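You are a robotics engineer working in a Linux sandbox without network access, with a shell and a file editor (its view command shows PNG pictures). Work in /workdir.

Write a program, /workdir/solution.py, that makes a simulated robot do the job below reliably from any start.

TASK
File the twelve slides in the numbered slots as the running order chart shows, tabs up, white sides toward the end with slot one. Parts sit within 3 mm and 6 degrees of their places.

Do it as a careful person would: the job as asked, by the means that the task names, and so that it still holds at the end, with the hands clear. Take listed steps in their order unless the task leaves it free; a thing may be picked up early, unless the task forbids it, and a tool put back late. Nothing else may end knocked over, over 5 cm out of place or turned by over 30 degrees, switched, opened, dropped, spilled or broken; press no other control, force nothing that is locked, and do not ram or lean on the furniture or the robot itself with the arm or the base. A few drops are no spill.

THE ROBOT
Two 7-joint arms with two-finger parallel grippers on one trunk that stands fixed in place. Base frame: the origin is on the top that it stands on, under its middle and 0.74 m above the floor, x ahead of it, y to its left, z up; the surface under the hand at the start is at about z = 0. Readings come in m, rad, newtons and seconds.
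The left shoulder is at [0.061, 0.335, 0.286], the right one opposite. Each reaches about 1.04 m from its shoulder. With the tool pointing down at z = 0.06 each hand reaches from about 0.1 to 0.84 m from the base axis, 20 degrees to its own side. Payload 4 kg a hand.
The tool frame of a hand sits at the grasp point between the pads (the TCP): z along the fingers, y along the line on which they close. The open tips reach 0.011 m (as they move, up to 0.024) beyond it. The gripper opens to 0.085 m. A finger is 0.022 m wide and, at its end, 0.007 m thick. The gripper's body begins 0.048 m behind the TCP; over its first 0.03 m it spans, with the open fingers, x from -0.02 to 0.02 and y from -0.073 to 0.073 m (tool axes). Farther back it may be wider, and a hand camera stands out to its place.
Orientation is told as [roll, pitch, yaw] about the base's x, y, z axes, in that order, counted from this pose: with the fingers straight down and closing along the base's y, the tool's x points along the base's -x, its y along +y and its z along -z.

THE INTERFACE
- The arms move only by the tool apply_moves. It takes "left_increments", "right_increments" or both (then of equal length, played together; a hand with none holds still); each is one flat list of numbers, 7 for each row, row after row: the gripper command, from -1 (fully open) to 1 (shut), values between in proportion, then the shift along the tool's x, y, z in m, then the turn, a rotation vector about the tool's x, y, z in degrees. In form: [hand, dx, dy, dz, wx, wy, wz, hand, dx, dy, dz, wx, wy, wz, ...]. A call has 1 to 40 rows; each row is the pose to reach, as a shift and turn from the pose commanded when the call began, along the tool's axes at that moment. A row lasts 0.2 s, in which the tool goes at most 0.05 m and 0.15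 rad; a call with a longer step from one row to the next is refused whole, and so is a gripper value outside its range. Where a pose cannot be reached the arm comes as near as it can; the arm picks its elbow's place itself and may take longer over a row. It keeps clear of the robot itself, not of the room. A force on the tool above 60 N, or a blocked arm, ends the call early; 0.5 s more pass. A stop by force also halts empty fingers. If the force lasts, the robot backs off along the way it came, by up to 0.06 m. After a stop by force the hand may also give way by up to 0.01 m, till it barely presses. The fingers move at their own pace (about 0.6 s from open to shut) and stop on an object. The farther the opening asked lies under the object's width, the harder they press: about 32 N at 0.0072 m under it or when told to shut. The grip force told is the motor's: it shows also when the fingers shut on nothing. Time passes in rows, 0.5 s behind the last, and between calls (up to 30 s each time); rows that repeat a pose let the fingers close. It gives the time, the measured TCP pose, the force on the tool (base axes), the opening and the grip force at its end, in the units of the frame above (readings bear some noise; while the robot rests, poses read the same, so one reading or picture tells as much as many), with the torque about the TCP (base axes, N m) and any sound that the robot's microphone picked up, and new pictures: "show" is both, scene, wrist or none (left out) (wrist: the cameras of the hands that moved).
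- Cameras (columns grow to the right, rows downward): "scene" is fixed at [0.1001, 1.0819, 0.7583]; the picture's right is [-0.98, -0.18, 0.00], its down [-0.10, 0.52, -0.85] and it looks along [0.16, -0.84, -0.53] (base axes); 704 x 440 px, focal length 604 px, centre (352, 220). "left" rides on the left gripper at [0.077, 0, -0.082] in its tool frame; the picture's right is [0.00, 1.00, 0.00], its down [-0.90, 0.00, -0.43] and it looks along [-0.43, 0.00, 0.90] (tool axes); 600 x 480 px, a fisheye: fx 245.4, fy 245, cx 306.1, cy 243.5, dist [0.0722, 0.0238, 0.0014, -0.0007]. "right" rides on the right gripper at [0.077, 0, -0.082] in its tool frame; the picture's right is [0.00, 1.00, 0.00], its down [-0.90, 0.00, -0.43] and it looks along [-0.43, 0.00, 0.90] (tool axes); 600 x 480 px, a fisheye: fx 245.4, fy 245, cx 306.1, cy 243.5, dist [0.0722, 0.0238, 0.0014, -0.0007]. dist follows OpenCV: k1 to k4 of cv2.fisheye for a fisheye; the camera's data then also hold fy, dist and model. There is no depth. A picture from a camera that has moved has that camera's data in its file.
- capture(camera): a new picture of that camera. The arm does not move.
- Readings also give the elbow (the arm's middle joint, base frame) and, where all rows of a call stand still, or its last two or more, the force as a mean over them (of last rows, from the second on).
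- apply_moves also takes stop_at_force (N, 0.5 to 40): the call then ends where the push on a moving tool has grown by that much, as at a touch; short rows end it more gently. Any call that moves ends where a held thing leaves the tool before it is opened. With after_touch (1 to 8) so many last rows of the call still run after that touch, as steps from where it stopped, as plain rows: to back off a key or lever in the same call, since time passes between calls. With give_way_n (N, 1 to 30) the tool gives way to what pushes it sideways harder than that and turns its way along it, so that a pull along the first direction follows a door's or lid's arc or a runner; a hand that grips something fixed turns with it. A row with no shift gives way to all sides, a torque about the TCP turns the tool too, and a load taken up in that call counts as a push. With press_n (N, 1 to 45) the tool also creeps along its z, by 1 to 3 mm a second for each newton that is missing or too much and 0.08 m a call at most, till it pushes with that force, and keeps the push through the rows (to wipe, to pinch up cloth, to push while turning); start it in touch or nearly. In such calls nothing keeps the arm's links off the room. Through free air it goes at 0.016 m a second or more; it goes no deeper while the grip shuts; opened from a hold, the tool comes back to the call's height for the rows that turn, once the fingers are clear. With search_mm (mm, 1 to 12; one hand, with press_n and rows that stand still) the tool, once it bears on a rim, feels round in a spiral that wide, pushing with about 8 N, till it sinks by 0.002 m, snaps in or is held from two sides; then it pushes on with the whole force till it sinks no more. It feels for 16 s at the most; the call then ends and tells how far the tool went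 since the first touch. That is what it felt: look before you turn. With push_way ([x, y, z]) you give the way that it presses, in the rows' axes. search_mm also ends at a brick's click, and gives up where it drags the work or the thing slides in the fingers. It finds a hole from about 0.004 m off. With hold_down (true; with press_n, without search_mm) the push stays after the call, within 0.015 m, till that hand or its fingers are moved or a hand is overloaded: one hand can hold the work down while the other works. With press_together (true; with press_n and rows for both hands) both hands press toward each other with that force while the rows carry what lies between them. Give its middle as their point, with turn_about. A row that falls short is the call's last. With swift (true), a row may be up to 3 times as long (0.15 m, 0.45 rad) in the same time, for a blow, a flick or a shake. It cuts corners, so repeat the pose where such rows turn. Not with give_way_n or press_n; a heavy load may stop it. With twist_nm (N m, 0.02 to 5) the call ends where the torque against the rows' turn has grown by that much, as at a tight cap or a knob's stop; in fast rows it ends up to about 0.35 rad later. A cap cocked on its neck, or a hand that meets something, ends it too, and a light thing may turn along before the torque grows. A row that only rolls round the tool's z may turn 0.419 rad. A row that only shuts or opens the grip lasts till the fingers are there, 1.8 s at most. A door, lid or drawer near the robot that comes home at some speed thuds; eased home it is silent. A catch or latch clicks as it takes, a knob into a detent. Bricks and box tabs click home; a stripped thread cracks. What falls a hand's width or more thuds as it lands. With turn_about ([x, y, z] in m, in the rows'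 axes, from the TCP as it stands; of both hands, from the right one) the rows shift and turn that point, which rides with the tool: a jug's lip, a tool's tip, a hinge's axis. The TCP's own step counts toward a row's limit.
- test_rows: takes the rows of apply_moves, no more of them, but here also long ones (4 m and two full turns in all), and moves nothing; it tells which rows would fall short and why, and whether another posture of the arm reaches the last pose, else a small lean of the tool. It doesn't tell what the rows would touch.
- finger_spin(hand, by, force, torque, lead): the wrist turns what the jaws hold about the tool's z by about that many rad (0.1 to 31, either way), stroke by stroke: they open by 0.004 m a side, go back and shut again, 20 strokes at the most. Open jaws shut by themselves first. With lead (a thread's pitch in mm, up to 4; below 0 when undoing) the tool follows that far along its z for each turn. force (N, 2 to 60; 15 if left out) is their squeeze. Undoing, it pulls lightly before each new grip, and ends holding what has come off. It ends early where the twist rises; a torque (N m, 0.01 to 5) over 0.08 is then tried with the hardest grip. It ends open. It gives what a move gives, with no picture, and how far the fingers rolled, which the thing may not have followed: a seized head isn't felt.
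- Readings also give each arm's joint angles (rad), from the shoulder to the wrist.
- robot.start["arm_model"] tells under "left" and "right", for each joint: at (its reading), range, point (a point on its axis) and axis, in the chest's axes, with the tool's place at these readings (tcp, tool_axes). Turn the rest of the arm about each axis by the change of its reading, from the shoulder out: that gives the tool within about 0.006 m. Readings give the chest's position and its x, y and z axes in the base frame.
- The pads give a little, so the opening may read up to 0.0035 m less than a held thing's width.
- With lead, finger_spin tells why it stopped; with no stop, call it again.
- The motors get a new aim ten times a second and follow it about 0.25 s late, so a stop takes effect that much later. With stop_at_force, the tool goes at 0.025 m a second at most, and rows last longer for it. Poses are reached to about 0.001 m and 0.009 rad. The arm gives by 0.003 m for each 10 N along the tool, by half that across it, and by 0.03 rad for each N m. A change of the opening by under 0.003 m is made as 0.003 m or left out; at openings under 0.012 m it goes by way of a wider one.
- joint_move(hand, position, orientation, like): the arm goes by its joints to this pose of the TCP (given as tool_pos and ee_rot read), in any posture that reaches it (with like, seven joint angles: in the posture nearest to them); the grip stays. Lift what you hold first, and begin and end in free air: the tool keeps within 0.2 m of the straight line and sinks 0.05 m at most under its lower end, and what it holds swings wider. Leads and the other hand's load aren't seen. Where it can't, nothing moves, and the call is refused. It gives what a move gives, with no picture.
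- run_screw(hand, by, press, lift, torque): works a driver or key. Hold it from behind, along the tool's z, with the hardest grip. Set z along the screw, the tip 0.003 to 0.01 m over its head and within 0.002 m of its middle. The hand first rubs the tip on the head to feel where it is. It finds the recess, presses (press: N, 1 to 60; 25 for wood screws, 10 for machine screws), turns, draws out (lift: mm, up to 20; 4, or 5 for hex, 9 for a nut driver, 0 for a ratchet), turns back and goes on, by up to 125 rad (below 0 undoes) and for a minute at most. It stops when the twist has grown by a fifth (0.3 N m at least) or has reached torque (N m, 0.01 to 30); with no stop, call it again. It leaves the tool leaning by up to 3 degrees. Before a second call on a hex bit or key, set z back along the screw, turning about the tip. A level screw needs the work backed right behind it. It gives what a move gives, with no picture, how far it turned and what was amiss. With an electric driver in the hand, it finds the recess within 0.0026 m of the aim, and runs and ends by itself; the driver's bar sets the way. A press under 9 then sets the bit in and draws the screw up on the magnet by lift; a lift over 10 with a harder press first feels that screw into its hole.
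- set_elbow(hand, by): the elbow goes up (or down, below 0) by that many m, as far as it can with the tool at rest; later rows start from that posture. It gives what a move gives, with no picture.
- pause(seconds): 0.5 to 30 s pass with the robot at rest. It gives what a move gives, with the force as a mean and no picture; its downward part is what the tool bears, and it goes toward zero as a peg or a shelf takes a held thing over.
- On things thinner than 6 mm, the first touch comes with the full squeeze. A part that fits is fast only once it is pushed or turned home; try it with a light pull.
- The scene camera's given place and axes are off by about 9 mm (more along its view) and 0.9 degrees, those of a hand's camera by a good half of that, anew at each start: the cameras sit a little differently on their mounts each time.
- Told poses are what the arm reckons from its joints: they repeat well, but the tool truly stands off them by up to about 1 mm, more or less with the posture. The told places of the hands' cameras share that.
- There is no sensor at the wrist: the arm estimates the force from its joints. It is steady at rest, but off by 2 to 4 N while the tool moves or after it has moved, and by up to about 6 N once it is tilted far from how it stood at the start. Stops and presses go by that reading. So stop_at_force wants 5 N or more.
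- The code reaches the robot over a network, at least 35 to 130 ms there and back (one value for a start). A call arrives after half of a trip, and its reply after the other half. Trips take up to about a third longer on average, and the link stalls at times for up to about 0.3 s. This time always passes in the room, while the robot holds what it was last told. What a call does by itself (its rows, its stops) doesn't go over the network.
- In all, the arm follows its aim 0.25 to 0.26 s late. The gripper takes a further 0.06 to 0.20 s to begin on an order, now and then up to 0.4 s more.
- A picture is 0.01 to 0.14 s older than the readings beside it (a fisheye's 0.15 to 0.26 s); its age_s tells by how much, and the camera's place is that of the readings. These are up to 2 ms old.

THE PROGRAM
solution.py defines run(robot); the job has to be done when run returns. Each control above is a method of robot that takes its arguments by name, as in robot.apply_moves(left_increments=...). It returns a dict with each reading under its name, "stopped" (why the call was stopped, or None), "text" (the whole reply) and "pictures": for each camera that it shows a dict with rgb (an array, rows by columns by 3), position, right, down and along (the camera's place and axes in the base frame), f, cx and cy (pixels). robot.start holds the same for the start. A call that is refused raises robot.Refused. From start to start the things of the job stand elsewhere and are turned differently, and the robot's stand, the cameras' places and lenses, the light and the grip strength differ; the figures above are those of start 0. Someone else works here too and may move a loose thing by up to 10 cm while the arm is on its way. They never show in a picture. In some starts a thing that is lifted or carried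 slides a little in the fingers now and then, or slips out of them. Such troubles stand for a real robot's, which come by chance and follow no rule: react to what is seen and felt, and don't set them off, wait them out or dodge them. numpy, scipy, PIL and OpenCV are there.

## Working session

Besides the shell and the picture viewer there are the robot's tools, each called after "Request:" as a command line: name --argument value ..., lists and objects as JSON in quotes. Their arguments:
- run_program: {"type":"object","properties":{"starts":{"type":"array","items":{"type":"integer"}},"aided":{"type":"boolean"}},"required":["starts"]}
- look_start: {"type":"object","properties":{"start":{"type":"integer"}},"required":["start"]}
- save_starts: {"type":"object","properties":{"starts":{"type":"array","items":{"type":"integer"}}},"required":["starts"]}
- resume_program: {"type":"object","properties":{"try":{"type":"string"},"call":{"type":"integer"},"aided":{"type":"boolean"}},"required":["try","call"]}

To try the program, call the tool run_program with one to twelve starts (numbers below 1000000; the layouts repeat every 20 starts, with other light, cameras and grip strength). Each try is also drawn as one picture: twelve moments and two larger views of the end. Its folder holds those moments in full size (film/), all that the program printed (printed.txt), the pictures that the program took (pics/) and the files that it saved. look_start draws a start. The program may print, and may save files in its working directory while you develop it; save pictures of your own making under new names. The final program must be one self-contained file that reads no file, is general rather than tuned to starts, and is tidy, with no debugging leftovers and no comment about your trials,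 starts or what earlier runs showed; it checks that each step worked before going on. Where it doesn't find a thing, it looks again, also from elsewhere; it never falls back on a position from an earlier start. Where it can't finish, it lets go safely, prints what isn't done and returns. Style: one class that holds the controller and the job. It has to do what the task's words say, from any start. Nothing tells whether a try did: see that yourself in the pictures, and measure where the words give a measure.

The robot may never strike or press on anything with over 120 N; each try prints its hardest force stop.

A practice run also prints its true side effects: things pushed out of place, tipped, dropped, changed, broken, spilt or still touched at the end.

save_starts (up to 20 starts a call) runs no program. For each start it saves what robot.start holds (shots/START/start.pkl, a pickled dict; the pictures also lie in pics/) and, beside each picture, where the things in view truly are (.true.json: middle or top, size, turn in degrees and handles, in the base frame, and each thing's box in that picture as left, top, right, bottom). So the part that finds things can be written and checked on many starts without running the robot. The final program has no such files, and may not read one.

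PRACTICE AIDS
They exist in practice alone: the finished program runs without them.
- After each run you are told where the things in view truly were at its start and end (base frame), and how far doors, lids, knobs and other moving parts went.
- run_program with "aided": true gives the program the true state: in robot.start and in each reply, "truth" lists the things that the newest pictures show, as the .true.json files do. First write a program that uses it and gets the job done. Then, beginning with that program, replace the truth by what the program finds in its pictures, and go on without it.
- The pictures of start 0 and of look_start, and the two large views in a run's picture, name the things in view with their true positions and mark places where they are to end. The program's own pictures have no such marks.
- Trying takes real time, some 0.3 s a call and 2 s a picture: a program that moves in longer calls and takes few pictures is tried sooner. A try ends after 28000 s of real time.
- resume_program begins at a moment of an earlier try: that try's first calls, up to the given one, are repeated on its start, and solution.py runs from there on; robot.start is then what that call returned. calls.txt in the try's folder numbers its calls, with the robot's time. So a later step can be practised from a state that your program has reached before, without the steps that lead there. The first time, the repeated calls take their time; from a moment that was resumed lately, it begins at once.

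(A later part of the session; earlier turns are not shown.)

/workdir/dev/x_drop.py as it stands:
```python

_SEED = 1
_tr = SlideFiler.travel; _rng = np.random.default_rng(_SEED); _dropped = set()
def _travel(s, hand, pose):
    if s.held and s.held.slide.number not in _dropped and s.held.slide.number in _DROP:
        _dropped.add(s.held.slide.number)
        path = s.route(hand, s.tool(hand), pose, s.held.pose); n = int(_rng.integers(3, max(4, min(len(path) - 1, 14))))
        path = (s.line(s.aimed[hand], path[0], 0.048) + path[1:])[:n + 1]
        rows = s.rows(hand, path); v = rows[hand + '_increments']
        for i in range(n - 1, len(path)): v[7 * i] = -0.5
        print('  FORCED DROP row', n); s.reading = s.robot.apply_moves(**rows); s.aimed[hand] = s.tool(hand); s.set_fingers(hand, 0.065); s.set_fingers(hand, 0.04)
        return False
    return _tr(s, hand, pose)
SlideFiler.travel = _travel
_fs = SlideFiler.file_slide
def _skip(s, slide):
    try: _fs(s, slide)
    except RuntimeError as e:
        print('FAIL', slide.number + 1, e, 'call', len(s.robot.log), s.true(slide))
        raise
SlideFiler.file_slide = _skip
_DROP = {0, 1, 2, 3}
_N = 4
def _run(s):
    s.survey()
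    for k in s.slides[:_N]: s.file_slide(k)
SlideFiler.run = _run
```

```bash
cd /workdir/dev && ls -la . && wc -l p1_geo.py p2_ctl.py p3_job.py tail.py x_drop.py mc.py && cat mk.sh && cat p1_geo.py
```

```text
total 500
drwxr-xr-x 3 agent agent  4096 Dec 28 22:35 .
drwxr-xr-x 7 agent agent  4096 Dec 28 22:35 ..
-rw-r--r-- 1 agent agent  2800 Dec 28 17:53 ba.pkl
-rw-r--r-- 1 agent agent  9460 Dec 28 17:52 ba.py
-rw-r--r-- 1 agent agent  2969 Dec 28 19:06 ba2.py
-rw-r--r-- 1 agent agent  3250 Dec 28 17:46 base.py
-rw-r--r-- 1 agent agent  1019 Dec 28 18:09 c1.py
-rw-r--r-- 1 agent agent   905 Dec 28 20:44 c2.py
-rw-r--r-- 1 agent agent  2131 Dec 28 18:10 c3.py
-rw-r--r-- 1 agent agent 83629 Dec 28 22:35 core.py
-rw-r--r-- 1 agent agent 89457 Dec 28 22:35 devsol.py
-rw-r--r-- 1 agent agent  1198 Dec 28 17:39 e1.py
-rw-r--r-- 1 agent agent  2647 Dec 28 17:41 e2.py
-rw-r--r-- 1 agent agent  3018 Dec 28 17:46 e3.py
-rw-r--r-- 1 agent agent   694 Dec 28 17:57 e4.py
-rw-r--r-- 1 agent agent   441 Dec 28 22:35 ed.py
-rwxr-xr-x 1 agent agent   823 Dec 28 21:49 ev.sh
-rw-r--r-- 1 agent agent   773 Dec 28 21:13 f1.py
-rw-r--r-- 1 agent agent  1791 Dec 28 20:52 fc.py
-rw-r--r-- 1 agent agent  1020 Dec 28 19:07 g1.py
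-rw-r--r-- 1 agent agent  1027 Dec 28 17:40 geo.py
-rw-r--r-- 1 agent agent  1287 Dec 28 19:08 h1.py
-rw-r--r-- 1 agent agent  1114 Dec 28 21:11 h2.py
-rw-r--r-- 1 agent agent  1200 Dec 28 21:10 h3.py
-rw-r--r-- 1 agent agent   781 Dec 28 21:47 h4.py
-rw-r--r-- 1 agent agent  2267 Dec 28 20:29 hm.py
-rw-r--r-- 1 agent agent  1310 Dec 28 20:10 hv.py
-rw-r--r-- 1 agent agent   759 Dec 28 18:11 i1.py
-rw-r--r-- 1 agent agent  1639 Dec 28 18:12 i2.py
-rw-r--r-- 1 agent agent   315 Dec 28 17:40 lay.py
-rw-r--r-- 1 agent agent  2047 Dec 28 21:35 ln.py
-rw-r--r-- 1 agent agent  1204 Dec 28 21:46 ln2.py
-rw-r--r-- 1 agent agent   404 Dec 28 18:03 m1.py
-rw-r--r-- 1 agent agent  2245 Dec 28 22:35 mc.py
-rwxr-xr-x 1 agent agent   268 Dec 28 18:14 mk.sh
-rw-r--r-- 1 agent agent   772 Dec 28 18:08 mkviews.py
-rw-r--r-- 1 agent agent   478 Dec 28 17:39 mont.py
drwxr-xr-x 2 agent agent  4096 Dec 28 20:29 old
-rw-r--r-- 1 agent agent 34101 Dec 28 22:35 p1_geo.py
-rw-r--r-- 1 agent agent 23214 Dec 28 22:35 p2_ctl.py
-rw-r--r-- 1 agent agent 26314 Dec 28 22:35 p3_job.py
-rw-r--r-- 1 agent agent   473 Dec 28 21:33 pv.py
-rw-r--r-- 1 agent agent   783 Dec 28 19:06 r1.py
-rw-r--r-- 1 agent agent   852 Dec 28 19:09 r2.py
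-rw-r--r-- 1 agent agent   800 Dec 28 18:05 replay.py
-rw-r--r-- 1 agent agent  1180 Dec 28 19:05 rp.py
-rw-r--r-- 1 agent agent  1331 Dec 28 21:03 sc.py
-rw-r--r-- 1 agent agent  1639 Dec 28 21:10 sc2.py
-rw-r--r-- 1 agent agent   564 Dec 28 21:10 sc3.py
-rw-r--r-- 1 agent agent  1071 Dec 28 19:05 show.py
-rw-r--r-- 1 agent agent  1607 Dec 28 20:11 st.py
-rw-r--r-- 1 agent agent  1089 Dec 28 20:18 sv.py
-rw-r--r-- 1 agent agent   481 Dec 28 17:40 t1.py
-rw-r--r-- 1 agent agent   974 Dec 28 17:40 t2.py
-rw-r--r-- 1 agent agent   959 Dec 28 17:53 t3.py
-rw-r--r-- 1 agent agent   813 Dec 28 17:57 t4.py
-rw-r--r-- 1 agent agent   570 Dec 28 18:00 t5.py
-rw-r--r-- 1 agent agent  5828 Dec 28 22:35 tail.py
-rw-r--r-- 1 agent agent   237 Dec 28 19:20 tx.py
-rw-r--r-- 1 agent agent  1162 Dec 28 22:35 x_drop.py
-rw-r--r-- 1 agent agent  1125 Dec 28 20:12 x_probe.py
-rw-r--r-- 1 agent agent   461 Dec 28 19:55 x_skip.py
  683 p1_geo.py
  417 p2_ctl.py
  490 p3_job.py
   83 tail.py
   27 x_drop.py
   31 mc.py
 1731 total
#!/bin/bash
cd /workdir/dev; cat p1_geo.py p2_ctl.py p3_job.py > core.py
if [ "$1" = final ]; then cp core.py ../solution.py; else cat core.py tail.py $1 > ../solution.py; fi
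cat core.py tail.py > devsol.py; python3 -m py_compile ../solution.py; rm -rf ../__pycache__
"""File twelve slides in the numbered slots in the order that the chart shows.

The hand cameras find the racks, the file and the chart by fitting edge models, and
calibrate their own mounts on the racks. Each slide is taken by its side edges, near one
border of the pads, so that the fingers stay clear of the slide filed before it.

Frames: a slide's white side faces its -x and its tab is at +z. The file's x runs from slot
one to the last slot, a rack's from its low step to its high step, and the chart's away
from the reader. All three have their origin on the table.
"""
from functools import cache
from itertools import product
from types import SimpleNamespace as Record

import cv2
import numpy as np
from scipy.optimize import linear_sum_assignment
from scipy.spatial.transform import Rotation

X, Y, Z = np.eye(3)
inv = np.linalg.inv
norm = np.linalg.norm
rad = np.radians


# ---------------------------------------------------------------- geometry

def shift(x=0.0, y=0.0, z=0.0):
    pose = np.eye(4)
    pose[:3, 3] = x, y, z
    return pose


def turn(axis, angle):
    return nudge(np.r_[0.0, 0.0, 0.0, axis * angle])


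def nudge(step):
    """The pose given by a shift and a rotation vector."""
    pose = shift(*step[:3])
    pose[:3, :3] = cv2.Rodrigues(np.array(step[3:], float))[0]
    return pose


def step_between(start, end):
    """The shift and rotation vector from start to end, in the axes of start."""
    change = inv(start) @ end
    return np.r_[change[:3, 3], Rotation.from_matrix(change[:3, :3]).as_rotvec()]


def apply(pose, points):
    return np.asarray(points) @ pose[:3, :3].T + pose[:3, 3]


def wrap(angle):
    return (angle + np.pi) % (2 * np.pi) - np.pi


def heading(pose):
    return np.arctan2(pose[1, 0], pose[0, 0])


def on_table(pose):
    return shift(pose[0, 3], pose[1, 3]) @ turn(Z, heading(pose))


def grid(xs, ys, zs):
    return np.array(list(product(*map(np.atleast_1d, (xs, ys, zs)))), float)


def box(low, high):
    """A box as its pose and half sizes."""
    low, high = np.array(low), np.array(high)
    return shift(*(low + high) / 2), abs(high - low) / 2


def carried(pose, boxes):
    return [(pose @ centre, half) for centre, half in boxes]


def hidden(eye, points, boxes):
    """Which of the points lie behind one of the boxes."""
    result = np.zeros(len(points), bool)
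    for pose, half in boxes:
        start = (eye - pose[:3, 3]) @ pose[:3, :3]
        ray = (points - eye) @ pose[:3, :3] + 1e-12
        a, b = (-half - start) / ray, (half - start) / ray
        enter, leave = np.minimum(a, b).max(1), np.maximum(a, b).min(1)
        result |= (enter < leave) & (enter < 0.997) & (enter > 0)
    return result


def clearance(points, boxes):
    """The distance from each point to the nearest of the boxes; below zero inside one."""
    beyond = np.array([abs((points - pose[:3, 3]) @ pose[:3, :3]) - half for pose, half in boxes])
    return (norm(np.maximum(beyond, 0), axis=-1) + np.minimum(beyond.max(-1), 0)).min(0)


def minimise(residuals, slack, scale):
    """Robust Gauss-Newton fit of parameters that are expected within slack of zero."""
    x = np.zeros(len(slack))
    for _ in range(4):
        r = residuals(x * slack)
        jacobian = np.array([residuals((x + 1e-3 * d) * slack) - r for d in np.eye(len(x))]).T / 1e-3
        weighted = jacobian.T / (1 + (r / scale) ** 2) / PIXEL_NOISE ** 2
        x -= np.linalg.solve(weighted @ jacobian + np.eye(len(x)), weighted @ r + x)
    return x * slack


# ---------------------------------------------------------------- the hand

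HANDS = ("left", "right")
POINT_DOWN = turn(Y, np.pi)
FULL_OPENING = 0.085
PAD_WIDTH = 0.022
TIP = 0.021                     # how far the fingertips reach past the TCP around a slide
APPROACH_OPENING = 0.063
RELEASE_OPENING = 0.060
HOLD_OPENING = 0.040
TOUCH_FORCE = 6.0
GRIP_REACH = 0.0195             # how far down a slide's edges the fingertips go
HOVER = 0.06                    # a slide lifted so far out of the file clears the others
TRAVEL_HEIGHT = 0.17
WRIST_RANGE = (0.255, 0.722)    # the distances from the shoulder that the wrist can keep
MAX_SWIVEL = rad(160)           # the tool's turn from the middle of the last joint's range
PIXEL_NOISE = 0.6

# Spheres (x, y, z, radius) in the tool frame: knuckles, palm, cameras and wrist.
HAND_SPHERES = np.array([
    [0, 0.042, -0.035, 0.018], [0, -0.042, -0.035, 0.018],
    [0, 0.050, -0.070, 0.022], [0, -0.050, -0.070, 0.022],
    [0, 0, -0.090, 0.042], [0, 0, -0.150, 0.045], [0.083, 0, -0.092, 0.022],
    [0.060, 0.025, -0.160, 0.030], [0.060, -0.025, -0.160, 0.030],
    [0, 0, -0.220, 0.048], [0, 0, -0.310, 0.060]])
FINGERTIPS = grid([-PAD_WIDTH / 2, PAD_WIDTH / 2], [-0.025, 0.025], TIP)
FINGER_SPHERES = np.array([[0, 0.036, 0.008, 0.014], [0, -0.036, 0.008, 0.014]])
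SLIDE_SPHERES = np.c_[grid(0, [-0.02, 0, 0.02], [-0.02, 0.02]), np.full(6, 0.007)]

TABLE = box([-2, -2, -1], [2, 2, 0])

# The camera mast between the two arms, in the base frame.
MAST = [box([-0.09, -0.042, 0], [0.045, 0.042, 0.07]), box([-0.10, -0.028, 0.06], [0.07, 0.028, 0.115]),
        (shift(0.035, 0, 0.095) @ turn(Y, rad(-38)) @ shift(z=0.3), np.array([0.02, 0.02, 0.3]))]


@cache
def finger_points(width):
    """The room that the fingers take, shut on a thing of this width or a little open round it."""
    across = width / 2 + np.array([0, 0.005, 0.013])
    return grid(np.linspace(-0.011, 0.011, 8), np.r_[across, -across], TIP - np.linspace(0, 0.03, 9))


def gripper_boxes(opening):
    """What the gripper hides from its camera, in the tool frame."""
    boxes = [box([-0.02, -0.05, -0.115], [0.02, 0.05, -0.049])]
    for side in (-1, 1):
        inner = side * opening / 2
        boxes.append(box([-0.012, inner - side * 0.001, -0.03], [0.012, inner + side * 0.012, 0.022]))
        boxes.append(box([-0.016, inner + side * 0.002, -0.04], [0.016, inner + side * 0.040, -0.021]))
        boxes.append(box([-0.021, side * min(opening / 2 - 0.008, 0.018), -0.07], [0.021, inner + side * 0.045, -0.033]))
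    return boxes


# ---------------------------------------------------------------- the things

# What an edge looks like: the colour weights by which its inside exceeds its outside.
BRIGHTER = np.array([0.3, 0.4, 0.3])
WHITER = np.array([0.0, 0.3, 0.7])
BLUER = np.array([-1.0, 0.0, 1.0])
DIFFERENT = np.zeros(3)
WHITE, SLATE = 0, 1             # the cues of the coarse search


def edge(a, b, inward, look, count, group, slopes=(-9, 9)):
    """Points on an edge, one to a row.

    The edge counts only where the line of sight leans to its inward side by a slope in
    the given range: the wall under an edge changes its looks. A fit has to match every group.
    """
    a, b = np.array(a, float), np.array(b, float)
    points = a + np.linspace(0.06, 0.94, count)[:, None] * (b - a)
    rest = np.r_[(b - a) / norm(b - a), inward, look, slopes, group]
    return np.c_[points, np.tile(rest, (count, 1))]


def edge_table(rows):
    table = np.vstack(rows)
    return Record(point=table[:, :3], along=table[:, 3:6], inward=table[:, 6:9], look=table[:, 9:12],
                  slopes=table[:, 12:14], group=table[:, 14])


def marks(points, cue, weight):
    """Places where the coarse search expects a cue, or with a negative weight its absence."""
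    return [(*point, cue, weight / len(points)) for point in points]


def ring(x0, x1, y0, y1, heights):
    return np.vstack([grid([x0, x1], np.linspace(y0, y1, 6)[1:-1], heights),
                      grid(np.linspace(x0, x1, 6)[1:-1], [y0, y1], heights)])


SLIDE_HALF = 0.025
SLIDE_FACE = 0.0015
SLIDE_DIAGONAL = 0.068
SLIDE_BOX = box([-0.003, -0.0265, -0.025], [0.003, 0.0265, 0.0265])
SLIDE_OUTLINE = ring(-0.025, 0.025, -0.025, 0.025, 0)[:, ::-1]
SLIDE_CORNERS = grid([-SLIDE_FACE, SLIDE_FACE], [-0.024, 0.024], [-0.024, 0.024])
RIM = 0.038
PITCH = 0.009
WINDOW = grid(0, np.linspace(-0.45, 0.45, 15), np.linspace(-0.29, 0.29, 10))    # in picture widths
PATCH, PATCH_STEP = grid(np.arange(-9, 10), np.arange(-9, 10), 0)[:, :2], 0.0036
FRAME_TONES = {True: (0.8, 1.0, 1.4), False: (0.2, 0.35, 0.6)}     # of the white and the dark side, by the light
FACE = grid(0, np.linspace(-0.0225, 0.0225, 17), np.linspace(-0.0225, 0.0225, 17))


def file_model():
    end, side, inner_end, ledge = 0.0797, 0.0301, 0.0721, 0.0348
    label_end, label_in, label_out = 0.07785, -0.0306, -0.0507
    rows = [edge([-label_end, label_out, ledge], [label_end, label_out, ledge], Y, BRIGHTER, 40, 0),
            edge([-label_end, label_in, ledge], [label_end, label_in, ledge], -Y, BRIGHTER, 30, 0, (-0.08, 9)),
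            edge([-end, -side, RIM], [end, -side, RIM], Y, -BRIGHTER, 30, 0, (0.2, 9)),
            edge([-end, side, RIM], [end, side, RIM], -Y, BLUER, 40, 1, (0, 9)),
            edge([-end, side, RIM], [end, side, RIM], -Y, WHITER, 40, 1, (-9, -0.12))]
    for s in (-1, 1):
        rows += [edge([s * label_end, label_out, ledge], [s * label_end, label_in - 0.002, ledge],
                      -s * X, BRIGHTER, 14, 2),
                 edge([s * end, -side, RIM], [s * end, side, RIM], -s * X, BLUER, 18, 2, (0, 9)),
                 edge([s * inner_end, -0.019, RIM], [s * inner_end, 0.019, RIM], s * X, WHITER, 12, 2, (-9, -0.12))]
    along = np.linspace(-0.07, 0.07, 8)
    return Record(
        name="file", edges=edge_table(rows), size=0.1, depth=0.032, headroom=0.016, play=rad(3),
        marks=marks(grid(along, [-0.045, -0.036], RIM), WHITE, 1.0)
        + marks(grid(along, [-0.012, 0, 0.012, 0.027], RIM), SLATE, 1.0)
        + marks(grid(along, [-0.012, 0.012], RIM), WHITE, -0.5)
        + marks(ring(-0.092, 0.092, -0.064, 0.042, [0, RIM]), WHITE, -1.0)
        + marks(ring(-0.092, 0.092, -0.064, 0.042, [0, RIM]), SLATE, -1.0),
        solids=[box([-0.0795, -0.03, 0], [0.0795, 0.03, 0.0055]),
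                box([-0.0775, -0.0502, 0], [0.0775, -0.03, ledge - 0.0005])]
        + [box([-0.0795, s * 0.0195, 0], [0.0795, s * 0.03, RIM - 0.0003]) for s in (-1, 1)]
        + [box([s * 0.0725, -0.03, 0], [s * 0.0795, 0.03, RIM - 0.0003]) for s in (-1, 1)],
        bulk=[box([-0.08, -0.052, 0], [0.08, 0.03, 0.056])],
        slots=[shift((k - 7.5) * PITCH, 0, 0.031) for k in range(16)])


def rack_model():
    end, side, low, high = 0.12, 0.04995, 0.016, 0.04
    rows = [edge([0, -end, high], [0, end, high], X, WHITER, 30, 3, (-9, -0.2))]
    for slopes in ((0, 9), (-9, -0.2)):
        rows += [edge([-side, -end, low], [-side, end, low], X, WHITER, 40, 0, slopes),
                 edge([side, -end, high], [side, end, high], -X, WHITER, 40, 0, slopes)]
        for s in (-1, 1):
            rows += [edge([-side, s * end, low], [-0.005, s * end, low], -s * Y, WHITER, 12, 1, slopes),
                     edge([0, s * end, high], [side, s * end, high], -s * Y, WHITER, 12, 2, slopes)]
    along = np.linspace(-0.11, 0.11, 9)
    return Record(
        name="rack", edges=edge_table(rows), size=0.13, depth=0.01, headroom=0.036, play=rad(9),
        marks=marks(grid([-0.043, -0.018], along, low), WHITE, 1.0)
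        + marks(grid([0.008, 0.02, 0.043], along, high), WHITE, 1.0)
        + marks(ring(-0.062, 0.062, -0.132, 0.132, [0, high]), WHITE, -2.0),
        solids=[box([0.0005, -0.1195, 0], [0.0495, 0.1195, high - 0.0005]),
                box([-0.0495, -0.1195, 0], [0.0005, 0.1195, low - 0.0005])],
        bulk=[box([-0.05, -0.12, 0], [0, 0.12, low]), box([0, -0.12, 0], [0.05, 0.12, high]),
              box([-0.036, -0.108, 0], [-0.028, 0.108, 0.056]), box([0.028, -0.108, 0], [0.036, 0.108, 0.08])],
< truncated lines 339-480 >
...ormals).sum(1, keepdims=True))
    offsets = np.arange(-reach - 0.5, reach + 0.6, 0.5)
    line = pixels[:, None] + offsets[:, None] * normals[:, None]
    colours = np.mean([sample(view.image, line + t * tangents[:, None]) for t in (-1, 0, 1)], axis=0)
    change = colours[:, 2:] - colours[:, :-2]
    response = np.where(look.any(1)[:, None], (change * look[:, None]).sum(2), norm(change, axis=2) / 1.6)
    floor = 2.0 + 0.012 * colours[:, 1:-1].mean(2)
    return Record(points=points, pixels=pixels, normals=normals, group=edges.group[keep],
                  crosswise=abs(edges.along[keep, 1]) > 0.5, offsets=offsets[1:-1], response=response,
                  strength=np.maximum(response, 0) / floor)


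def edge_matches(profiles):
    """The nearest strong peak of each profile, to a fraction of a pixel."""
    r, offsets = profiles.response, profiles.offsets
    peak = (r[:, 1:-1] >= r[:, :-2]) & (r[:, 1:-1] >= r[:, 2:]) & (profiles.strength[:, 1:-1] > 1)
    merit = peak * np.sqrt(profiles.strength[:, 1:-1]) * np.exp(-(offsets[1:-1] / offsets[-1]) ** 2)
    found = merit.max(1) > 0
    rows, best = np.flatnonzero(found), merit.argmax(1)[found] + 1
    a, b, c = r[rows, best - 1], r[rows, best], r[rows, best + 1]
    offset = offsets[best] + 0.25 * (a - c) / np.minimum(a - 2 * b + c, -1e-6)
    normals = profiles.normals[found]
    return Record(found=found, offset=offset, points=profiles.points[found], normals=normals,
                  pixels=profiles.pixels[found] + offset[:, None] * normals)


def misfit(view, matches, pose, camera=None):
    return ((project(view, apply(pose, matches.points), camera) - matches.pixels) * matches.normals).sum(1)


def search_pose(view, model, pose, boxes, spans):
    """The pose within the spans (of shift and turn) at which the most edges show."""
    probe = edge_profiles(view, model, pose, boxes, 1)
    if probe is None:
        return pose
    axes = np.flatnonzero(spans)
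    sway = np.array([misfit(view, probe, pose @ nudge(np.eye(6)[k] * spans[k] * 0.01)) * 100 for k in axes])
    counts = np.clip(np.percentile(abs(sway), 85, axis=1) / 1.1, 1, 14 if len(axes) < 4 else 6).astype(int)
    trials = np.array(list(product(*[np.linspace(-1, 1, 2 * n + 1) for n in counts])))
    reach = int(min(abs(sway).sum(0).max(), 45)) + 2
    profiles = edge_profiles(view, model, pose, boxes, reach)
    grain = max(0.5, 0.8 * (np.percentile(abs(sway), 85, axis=1) / counts).max())
    merit = cv2.GaussianBlur(np.tanh(profiles.strength / 3), (0, 1), 2 * grain)
    index = np.clip(np.rint(2 * (trials @ sway + reach)).astype(int), 0, merit.shape[1] - 1)
    scores = merit[np.arange(len(merit)), index].mean(1) * (1 - 0.04 * (trials ** 2).sum(1))
    step = np.zeros(6)
    step[axes] = trials[scores.argmax()] * np.array(spans)[axes]
    return pose @ nudge(step)


def fit_pose(view, model, pose, boxes, spans, slack):
    """Fit a model to a view; boxes(pose) lists what may hide the edges.

    The fit tells the matched share of all the edges, of the worst group (support), and of
    the worse of the two directions in which the edges run (pinned).
    """
    anchor = pose = search_pose(view, model, pose, boxes(pose), spans)
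    for reach in (4, 2.5, 2, 2):
        profiles = edge_profiles(view, model, pose, boxes(pose), reach)
        matches = profiles and edge_matches(profiles)
        if profiles is None or len(matches.points) < 8:
            return Record(pose=pose, support=0.0, pinned=0.0, share=0.0, matches=None)
        step = minimise(lambda s: misfit(view, matches, anchor @ nudge(s)), np.array(slack), reach / 4)
        pose = anchor @ nudge(step)
    good = matches.found.copy()
    good[good] = abs(misfit(view, matches, pose)) < 0.8

    def worst(*parts):
        return min(good[part].sum() / max(part.sum(), 10) for part in parts)

    return Record(pose=pose, share=good.mean(), support=worst(*(profiles.group == g for g in range(3))),
                  pinned=worst(profiles.crosswise, ~profiles.crosswise), matches=matches)


def table_colour(view):
    points = grid(np.linspace(0.1, 0.55, 30), np.linspace(-0.6, 0.6, 70), 0)
    points = points[in_sight(view, points, [])]
    if len(points) < 50:
        return np.median(view.image.reshape(-1, 3), axis=0)
    return np.median(sample(view.image, project(view, points)), axis=0)


def tone_image(view):
    """The colours of a view against that of the wooden table."""
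    return np.log((np.maximum(view.image, 0) + 8) / (table_colour(view) + 8))


def shows_table(view, points):
    tone = sample(np.float32(tone_image(view)), project(view, points))
    return in_sight(view, points, []) & (np.ptp(tone, axis=1) < 0.3) & (tone.mean(1) > -0.7)


def cue_image(view):
    """How white, and how slate grey, each pixel is."""
    tone = tone_image(view)
    cool = np.clip((tone[..., 2] - tone[..., 0] - 0.15) / 0.25, 0, 1)
    light = np.clip((tone.min(2) + 0.35) / 0.3, 0, 1)
    return np.dstack([cool * light, cool * (1 - light)]).astype(np.float32)


def coarse_poses(views, model, area, boxes, count):
    """The likeliest poses of a thing on the table within area (x0, x1, y0, y1), best first."""
    cell, border = 0.004, int((model.size + 0.06) / 0.004)
    xs = area[0] + cell * np.arange(-border, (area[1] - area[0]) / cell + border)
    ys = area[2] + cell * np.arange(-border, (area[3] - area[2]) / cell + border)
    plan = np.stack(np.meshgrid(xs, ys, indexing="ij"), -1).reshape(-1, 2)
    cues = [cue_image(view) for view in views]
    maps = {}
    for height in {round(mark[2], 3) for mark in model.marks}:
        points = np.c_[plan, np.full(len(plan), height)]
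        total, weight = 0, 1e-3
        for view, cue in zip(views, cues):
            sight = view.camera[:3, 3] - points
            trust = in_sight(view, points, boxes) * (sight[:, 2] / norm(sight, axis=1)) ** 4
            total, weight = total + trust[:, None] * sample(cue, project(view, points)), weight + trust
        maps[height] = (total / weight[:, None]).reshape(len(xs), len(ys), 2).transpose(2, 0, 1).astype(np.float32)
    yaws = rad(np.arange(-180, 180, 4))
    rows, columns = len(xs) - 2 * border, len(ys) - 2 * border
    scores = np.zeros((len(yaws), rows, columns), np.float32)
    for score, yaw in zip(scores, yaws):
        cos, sin = np.cos(yaw), np.sin(yaw)
        for x, y, z, cue, weight in model.marks:
            i, j = border + round((cos * x - sin * y) / cell), border + round((sin * x + cos * y) / cell)
            score += weight * maps[round(z, 3)][cue, i:i + rows, j:j + columns]
    poses = []
    for _ in range(count):
        k, i, j = np.unravel_index(scores.argmax(), scores.shape)
        poses.append(shift(xs[i + border], ys[j + border]) @ turn(Z, yaws[k]))
        scores[abs(wrap(yaws - yaws[k])) < rad(40), max(i - 12, 0):i + 13, max(j - 12, 0):j + 13] = -9
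    return poses


def appearance(view, boxes, pose, tab, window, paper):
    """What a view shows of a picture, given by points in the pose's frame; None if it is hidden.

    The colours are measured against the points of white paper, which are in the base frame.
    """
    tab, window = apply(pose, tab), apply(pose, window)
    paper = paper[in_sight(view, paper, boxes)]
    if len(paper) < 4 or not in_sight(view, np.vstack([tab, window]), boxes).all():
        return None
    white = np.percentile(sample(view.image, project(view, paper)), 75, axis=0)
    pixels = project(view, window)
    return Record(tab=np.median(sample(view.image, project(view, tab)), axis=0) / white,
                  picture=sample(view.image, pixels) / white, white=white,
                  size=np.linalg.svd(pixels - pixels.mean(0), compute_uv=False)[1])


def cell_appearance(view, boxes, chart, cell):
    paper = apply(chart @ BOARD, cell + grid(0, [-0.034, 0.035, 0.05], [-0.02, 0.028, 0.04]))
    return appearance(view, boxes, chart @ BOARD @ shift(*cell),
                      grid(0, np.linspace(-0.028, 0.028, 12), [0.0275, 0.0345, 0.0415]), 0.0605 * WINDOW, paper)


def slide_appearance(view, boxes, pose, paper):
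    """A slide's appearance, with the side that shows and the brightness of its frame."""
    side = np.sign(apply(inv(pose), view.camera[:3, 3])[0])
    face = pose @ shift(side * SLIDE_FACE)
    seen = appearance(view, boxes, face, grid(0, np.linspace(-0.016, 0.016, 9), SLIDE_HALF), 0.0365 * WINDOW, paper)
    if seen:
        frame = sample(view.image, project(view, apply(face, grid(0, [-0.0217, 0.0217], [-0.006, 0, 0.006]))))
        seen.side, seen.frame = side, np.median(frame / seen.white)
    return seen


def blend(sights):
    """One appearance out of several, by how large each view showed the picture."""
    weights = [seen.size ** 3 for seen in sights]
    return Record(tab=np.average([seen.tab for seen in sights], 0, weights),
                  picture=np.average([seen.picture for seen in sights], 0, weights))


def unlikeness(a, b):
    tone = np.log((np.maximum(a.tab, 0) + 0.12) / (np.maximum(b.tab, 0) + 0.12))
    first, second = a.picture - a.picture.mean(0), b.picture - b.picture.mean(0)
    likeness = (first * second).sum() / norm(first) / norm(second)
    return 2 * norm(tone - tone.mean()) + 0.5 * abs(tone.mean()) + 1 - likeness


def paint_face(cell):
    """A slide's face with z down and y across at a millimetre a pixel: its colours, and its frame's share."""
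    face = np.tile(np.float32([0, 0, 0, 1]), (50, 50, 1))
    face[41:, 4:46] = *cell.tab, 0
    face[12:37, 7:43, :3] = cv2.resize(cell.picture.reshape(15, 10, 3).swapaxes(0, 1), (36, 25))
    face[12:37, 7:43, 3] = 0
    return cv2.GaussianBlur(face, (0, 0), 0.9)


def face_colours(face, places, tone):
    """The colours at places (y, z) on a face whose frame has the given tone."""
    values = sample(face, places * 1000 + 24.5)
    return values[..., :3] + tone * values[..., 3:]


def shows_white(view, pose):
    return bool(apply(inv(pose), view.camera[:3, 3])[0] < 0)


def resemblance(view, boxes, face, pose, steps=np.zeros((1, 6))):
    """How much a view looks like the slide at each step from the pose, and how large it shows it.

    Colour casts and even shading don't count, and hue counts more than brightness.
    """
    def pattern(colours, noise):
        colours = (colours - colours.mean(1, keepdims=True)) / (colours.mean((1, 2), keepdims=True) + 0.05)
        colours -= shading @ (shading.T @ colours.mean(2, keepdims=True))
        colours = (colours - 0.5 * colours.mean(2, keepdims=True)).reshape(len(colours), -1)
        return colours / np.sqrt((colours ** 2 + noise ** 2).sum(1, keepdims=True))

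    white = shows_white(view, pose)
    points = FACE + X * (-SLIDE_FACE if white else SLIDE_FACE)
    points = points[in_sight(view, apply(pose, points), boxes)]
    if len(points) < 20:
        return np.zeros(len(steps)), 0.0
    shading = np.linalg.qr(points)[0]
    expected = np.array([face_colours(face, points[:, 1:], tone) for tone in FRAME_TONES[white]])
    moved = points @ Rotation.from_rotvec(steps[:, 3:]).as_matrix().swapaxes(1, 2) + steps[:, None, :3]
    seen = sample(view.image, project(view, apply(pose, moved))) / view.white
    sight = apply(inv(pose), view.camera[:3, 3])
    return ((pattern(seen, 0.04) @ pattern(expected, 0.001).T).max(1),
            len(points) / len(FACE) * abs(sight[0]) / norm(sight))


def align_face(views, boxes, face, pose):
    """The nearby pose at which the views look most like the slide, and a score of that."""
    def scores(steps):
        results = [resemblance(view, boxes, face, pose, steps) for view in views]
        return sum(score * size for score, size in results) / (sum(size for _, size in results) + 0.06)

    sight = apply(inv(pose), views[0].camera[:3, 3])
    steps = np.linspace(-0.14, 0.14, 41)[:, None] * np.r_[sight, 0, 0, 0]
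    pose = pose @ nudge(steps[scores(steps).argmax()])
    random, spread = np.random.default_rng(0), np.diag([0.004, 0.002, 0.002, 0.1, 0.15, 0.15]) ** 2
    for _ in range(10):
        steps = random.multivariate_normal(np.zeros(6), spread, 100)
        best = steps[np.argsort(scores(steps))[-12:]]
        pose, spread = pose @ nudge(best.mean(0)), 0.5 * spread + 0.6 * np.cov(best.T)
    return Record(pose=pose, score=scores(np.zeros((1, 6)))[0])


def face_patterns(face):
    """Patches that show a slide in all attitudes to a camera, their masks, and the two turns that give each."""
    face = cv2.GaussianBlur(face, (0, 0), 1.2)
    patterns, masks, turns = [], [], []
    for white, (slant, ways) in product((False, True), ((0, 1), (37, 4), (53, 6), (65, 8))):
        for way, spin in product(np.arange(ways) * np.pi / ways, rad(np.arange(0, 360, 15))):
            facing = turn(Z, spin - way) @ turn(Y, rad(-90 if white else 90))
            turns.append([turn(Z, way) @ turn(X, rad(sign * slant)) @ facing for sign in (1, -1)])
            places = PATCH @ inv(turns[-1][0][:2, 1:3]).T * PATCH_STEP
            masks.append(abs(places).max(1) < 0.0235)
            pattern = face_colours(face, places, FRAME_TONES[white][1])
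            pattern = (pattern - pattern[masks[-1]].mean()) * masks[-1][:, None]
            patterns.append(pattern.ravel() / norm(pattern))
    return np.array(patterns), np.array(masks, np.float32), turns


def coarse_faces(view, boxes, face, centre, radius, count):
    """Rough poses at which a view may show the slide, on or above the table round the centre."""
    patterns, masks, turns = face_patterns(face)
    span = np.arange(-radius, radius, PATCH_STEP)
    points = grid(centre[0] + span, centre[1] + span, [0.005, 0.05])
    points = points[(norm(points[:, :2] - centre[:2], axis=1) < radius) & in_sight(view, points, boxes)]
    sights, pixels = apply(inv(view.camera), points), project(view, points)
    scales = PATCH_STEP * view.focal[0] * 2 / (norm(sights, axis=1) + sights[:, 2])     # pixels to a step
    levels, areas, peaks = np.round(np.log(scales) / 0.12), 3 * masks.sum(1), []
    for level in np.unique(levels):
        part, scale = np.flatnonzero(levels == level), np.exp(0.12 * level)
        image = cv2.GaussianBlur(np.float32(view.image / view.white), (0, 0), 0.35 * scale)
        patches = sample(image, pixels[part, None] + scale * PATCH)
        spreads = (patches ** 2).sum(2) @ masks.T - (patches.sum(2) @ masks.T) ** 2 / areas + 0.003 * areas
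        scores = patches.reshape(len(part), -1) @ patterns.T / np.sqrt(spreads) * areas / (areas + 25)
        peaks += zip(scores.max(1), scores.argmax(1), part)
    poses, taken = [], []
    for _, pattern, k in sorted(peaks, reverse=True):
        if len(taken) < count and all(norm(pixels[k] - pixels[other]) > 6 for other in taken):
            taken.append(k)
            toward = Rotation.align_vectors([sights[k]], [Z])[0].as_rotvec()
            poses += [view.camera @ nudge(np.r_[sights[k], toward]) @ way for way in turns[pattern]]
    return poses
```

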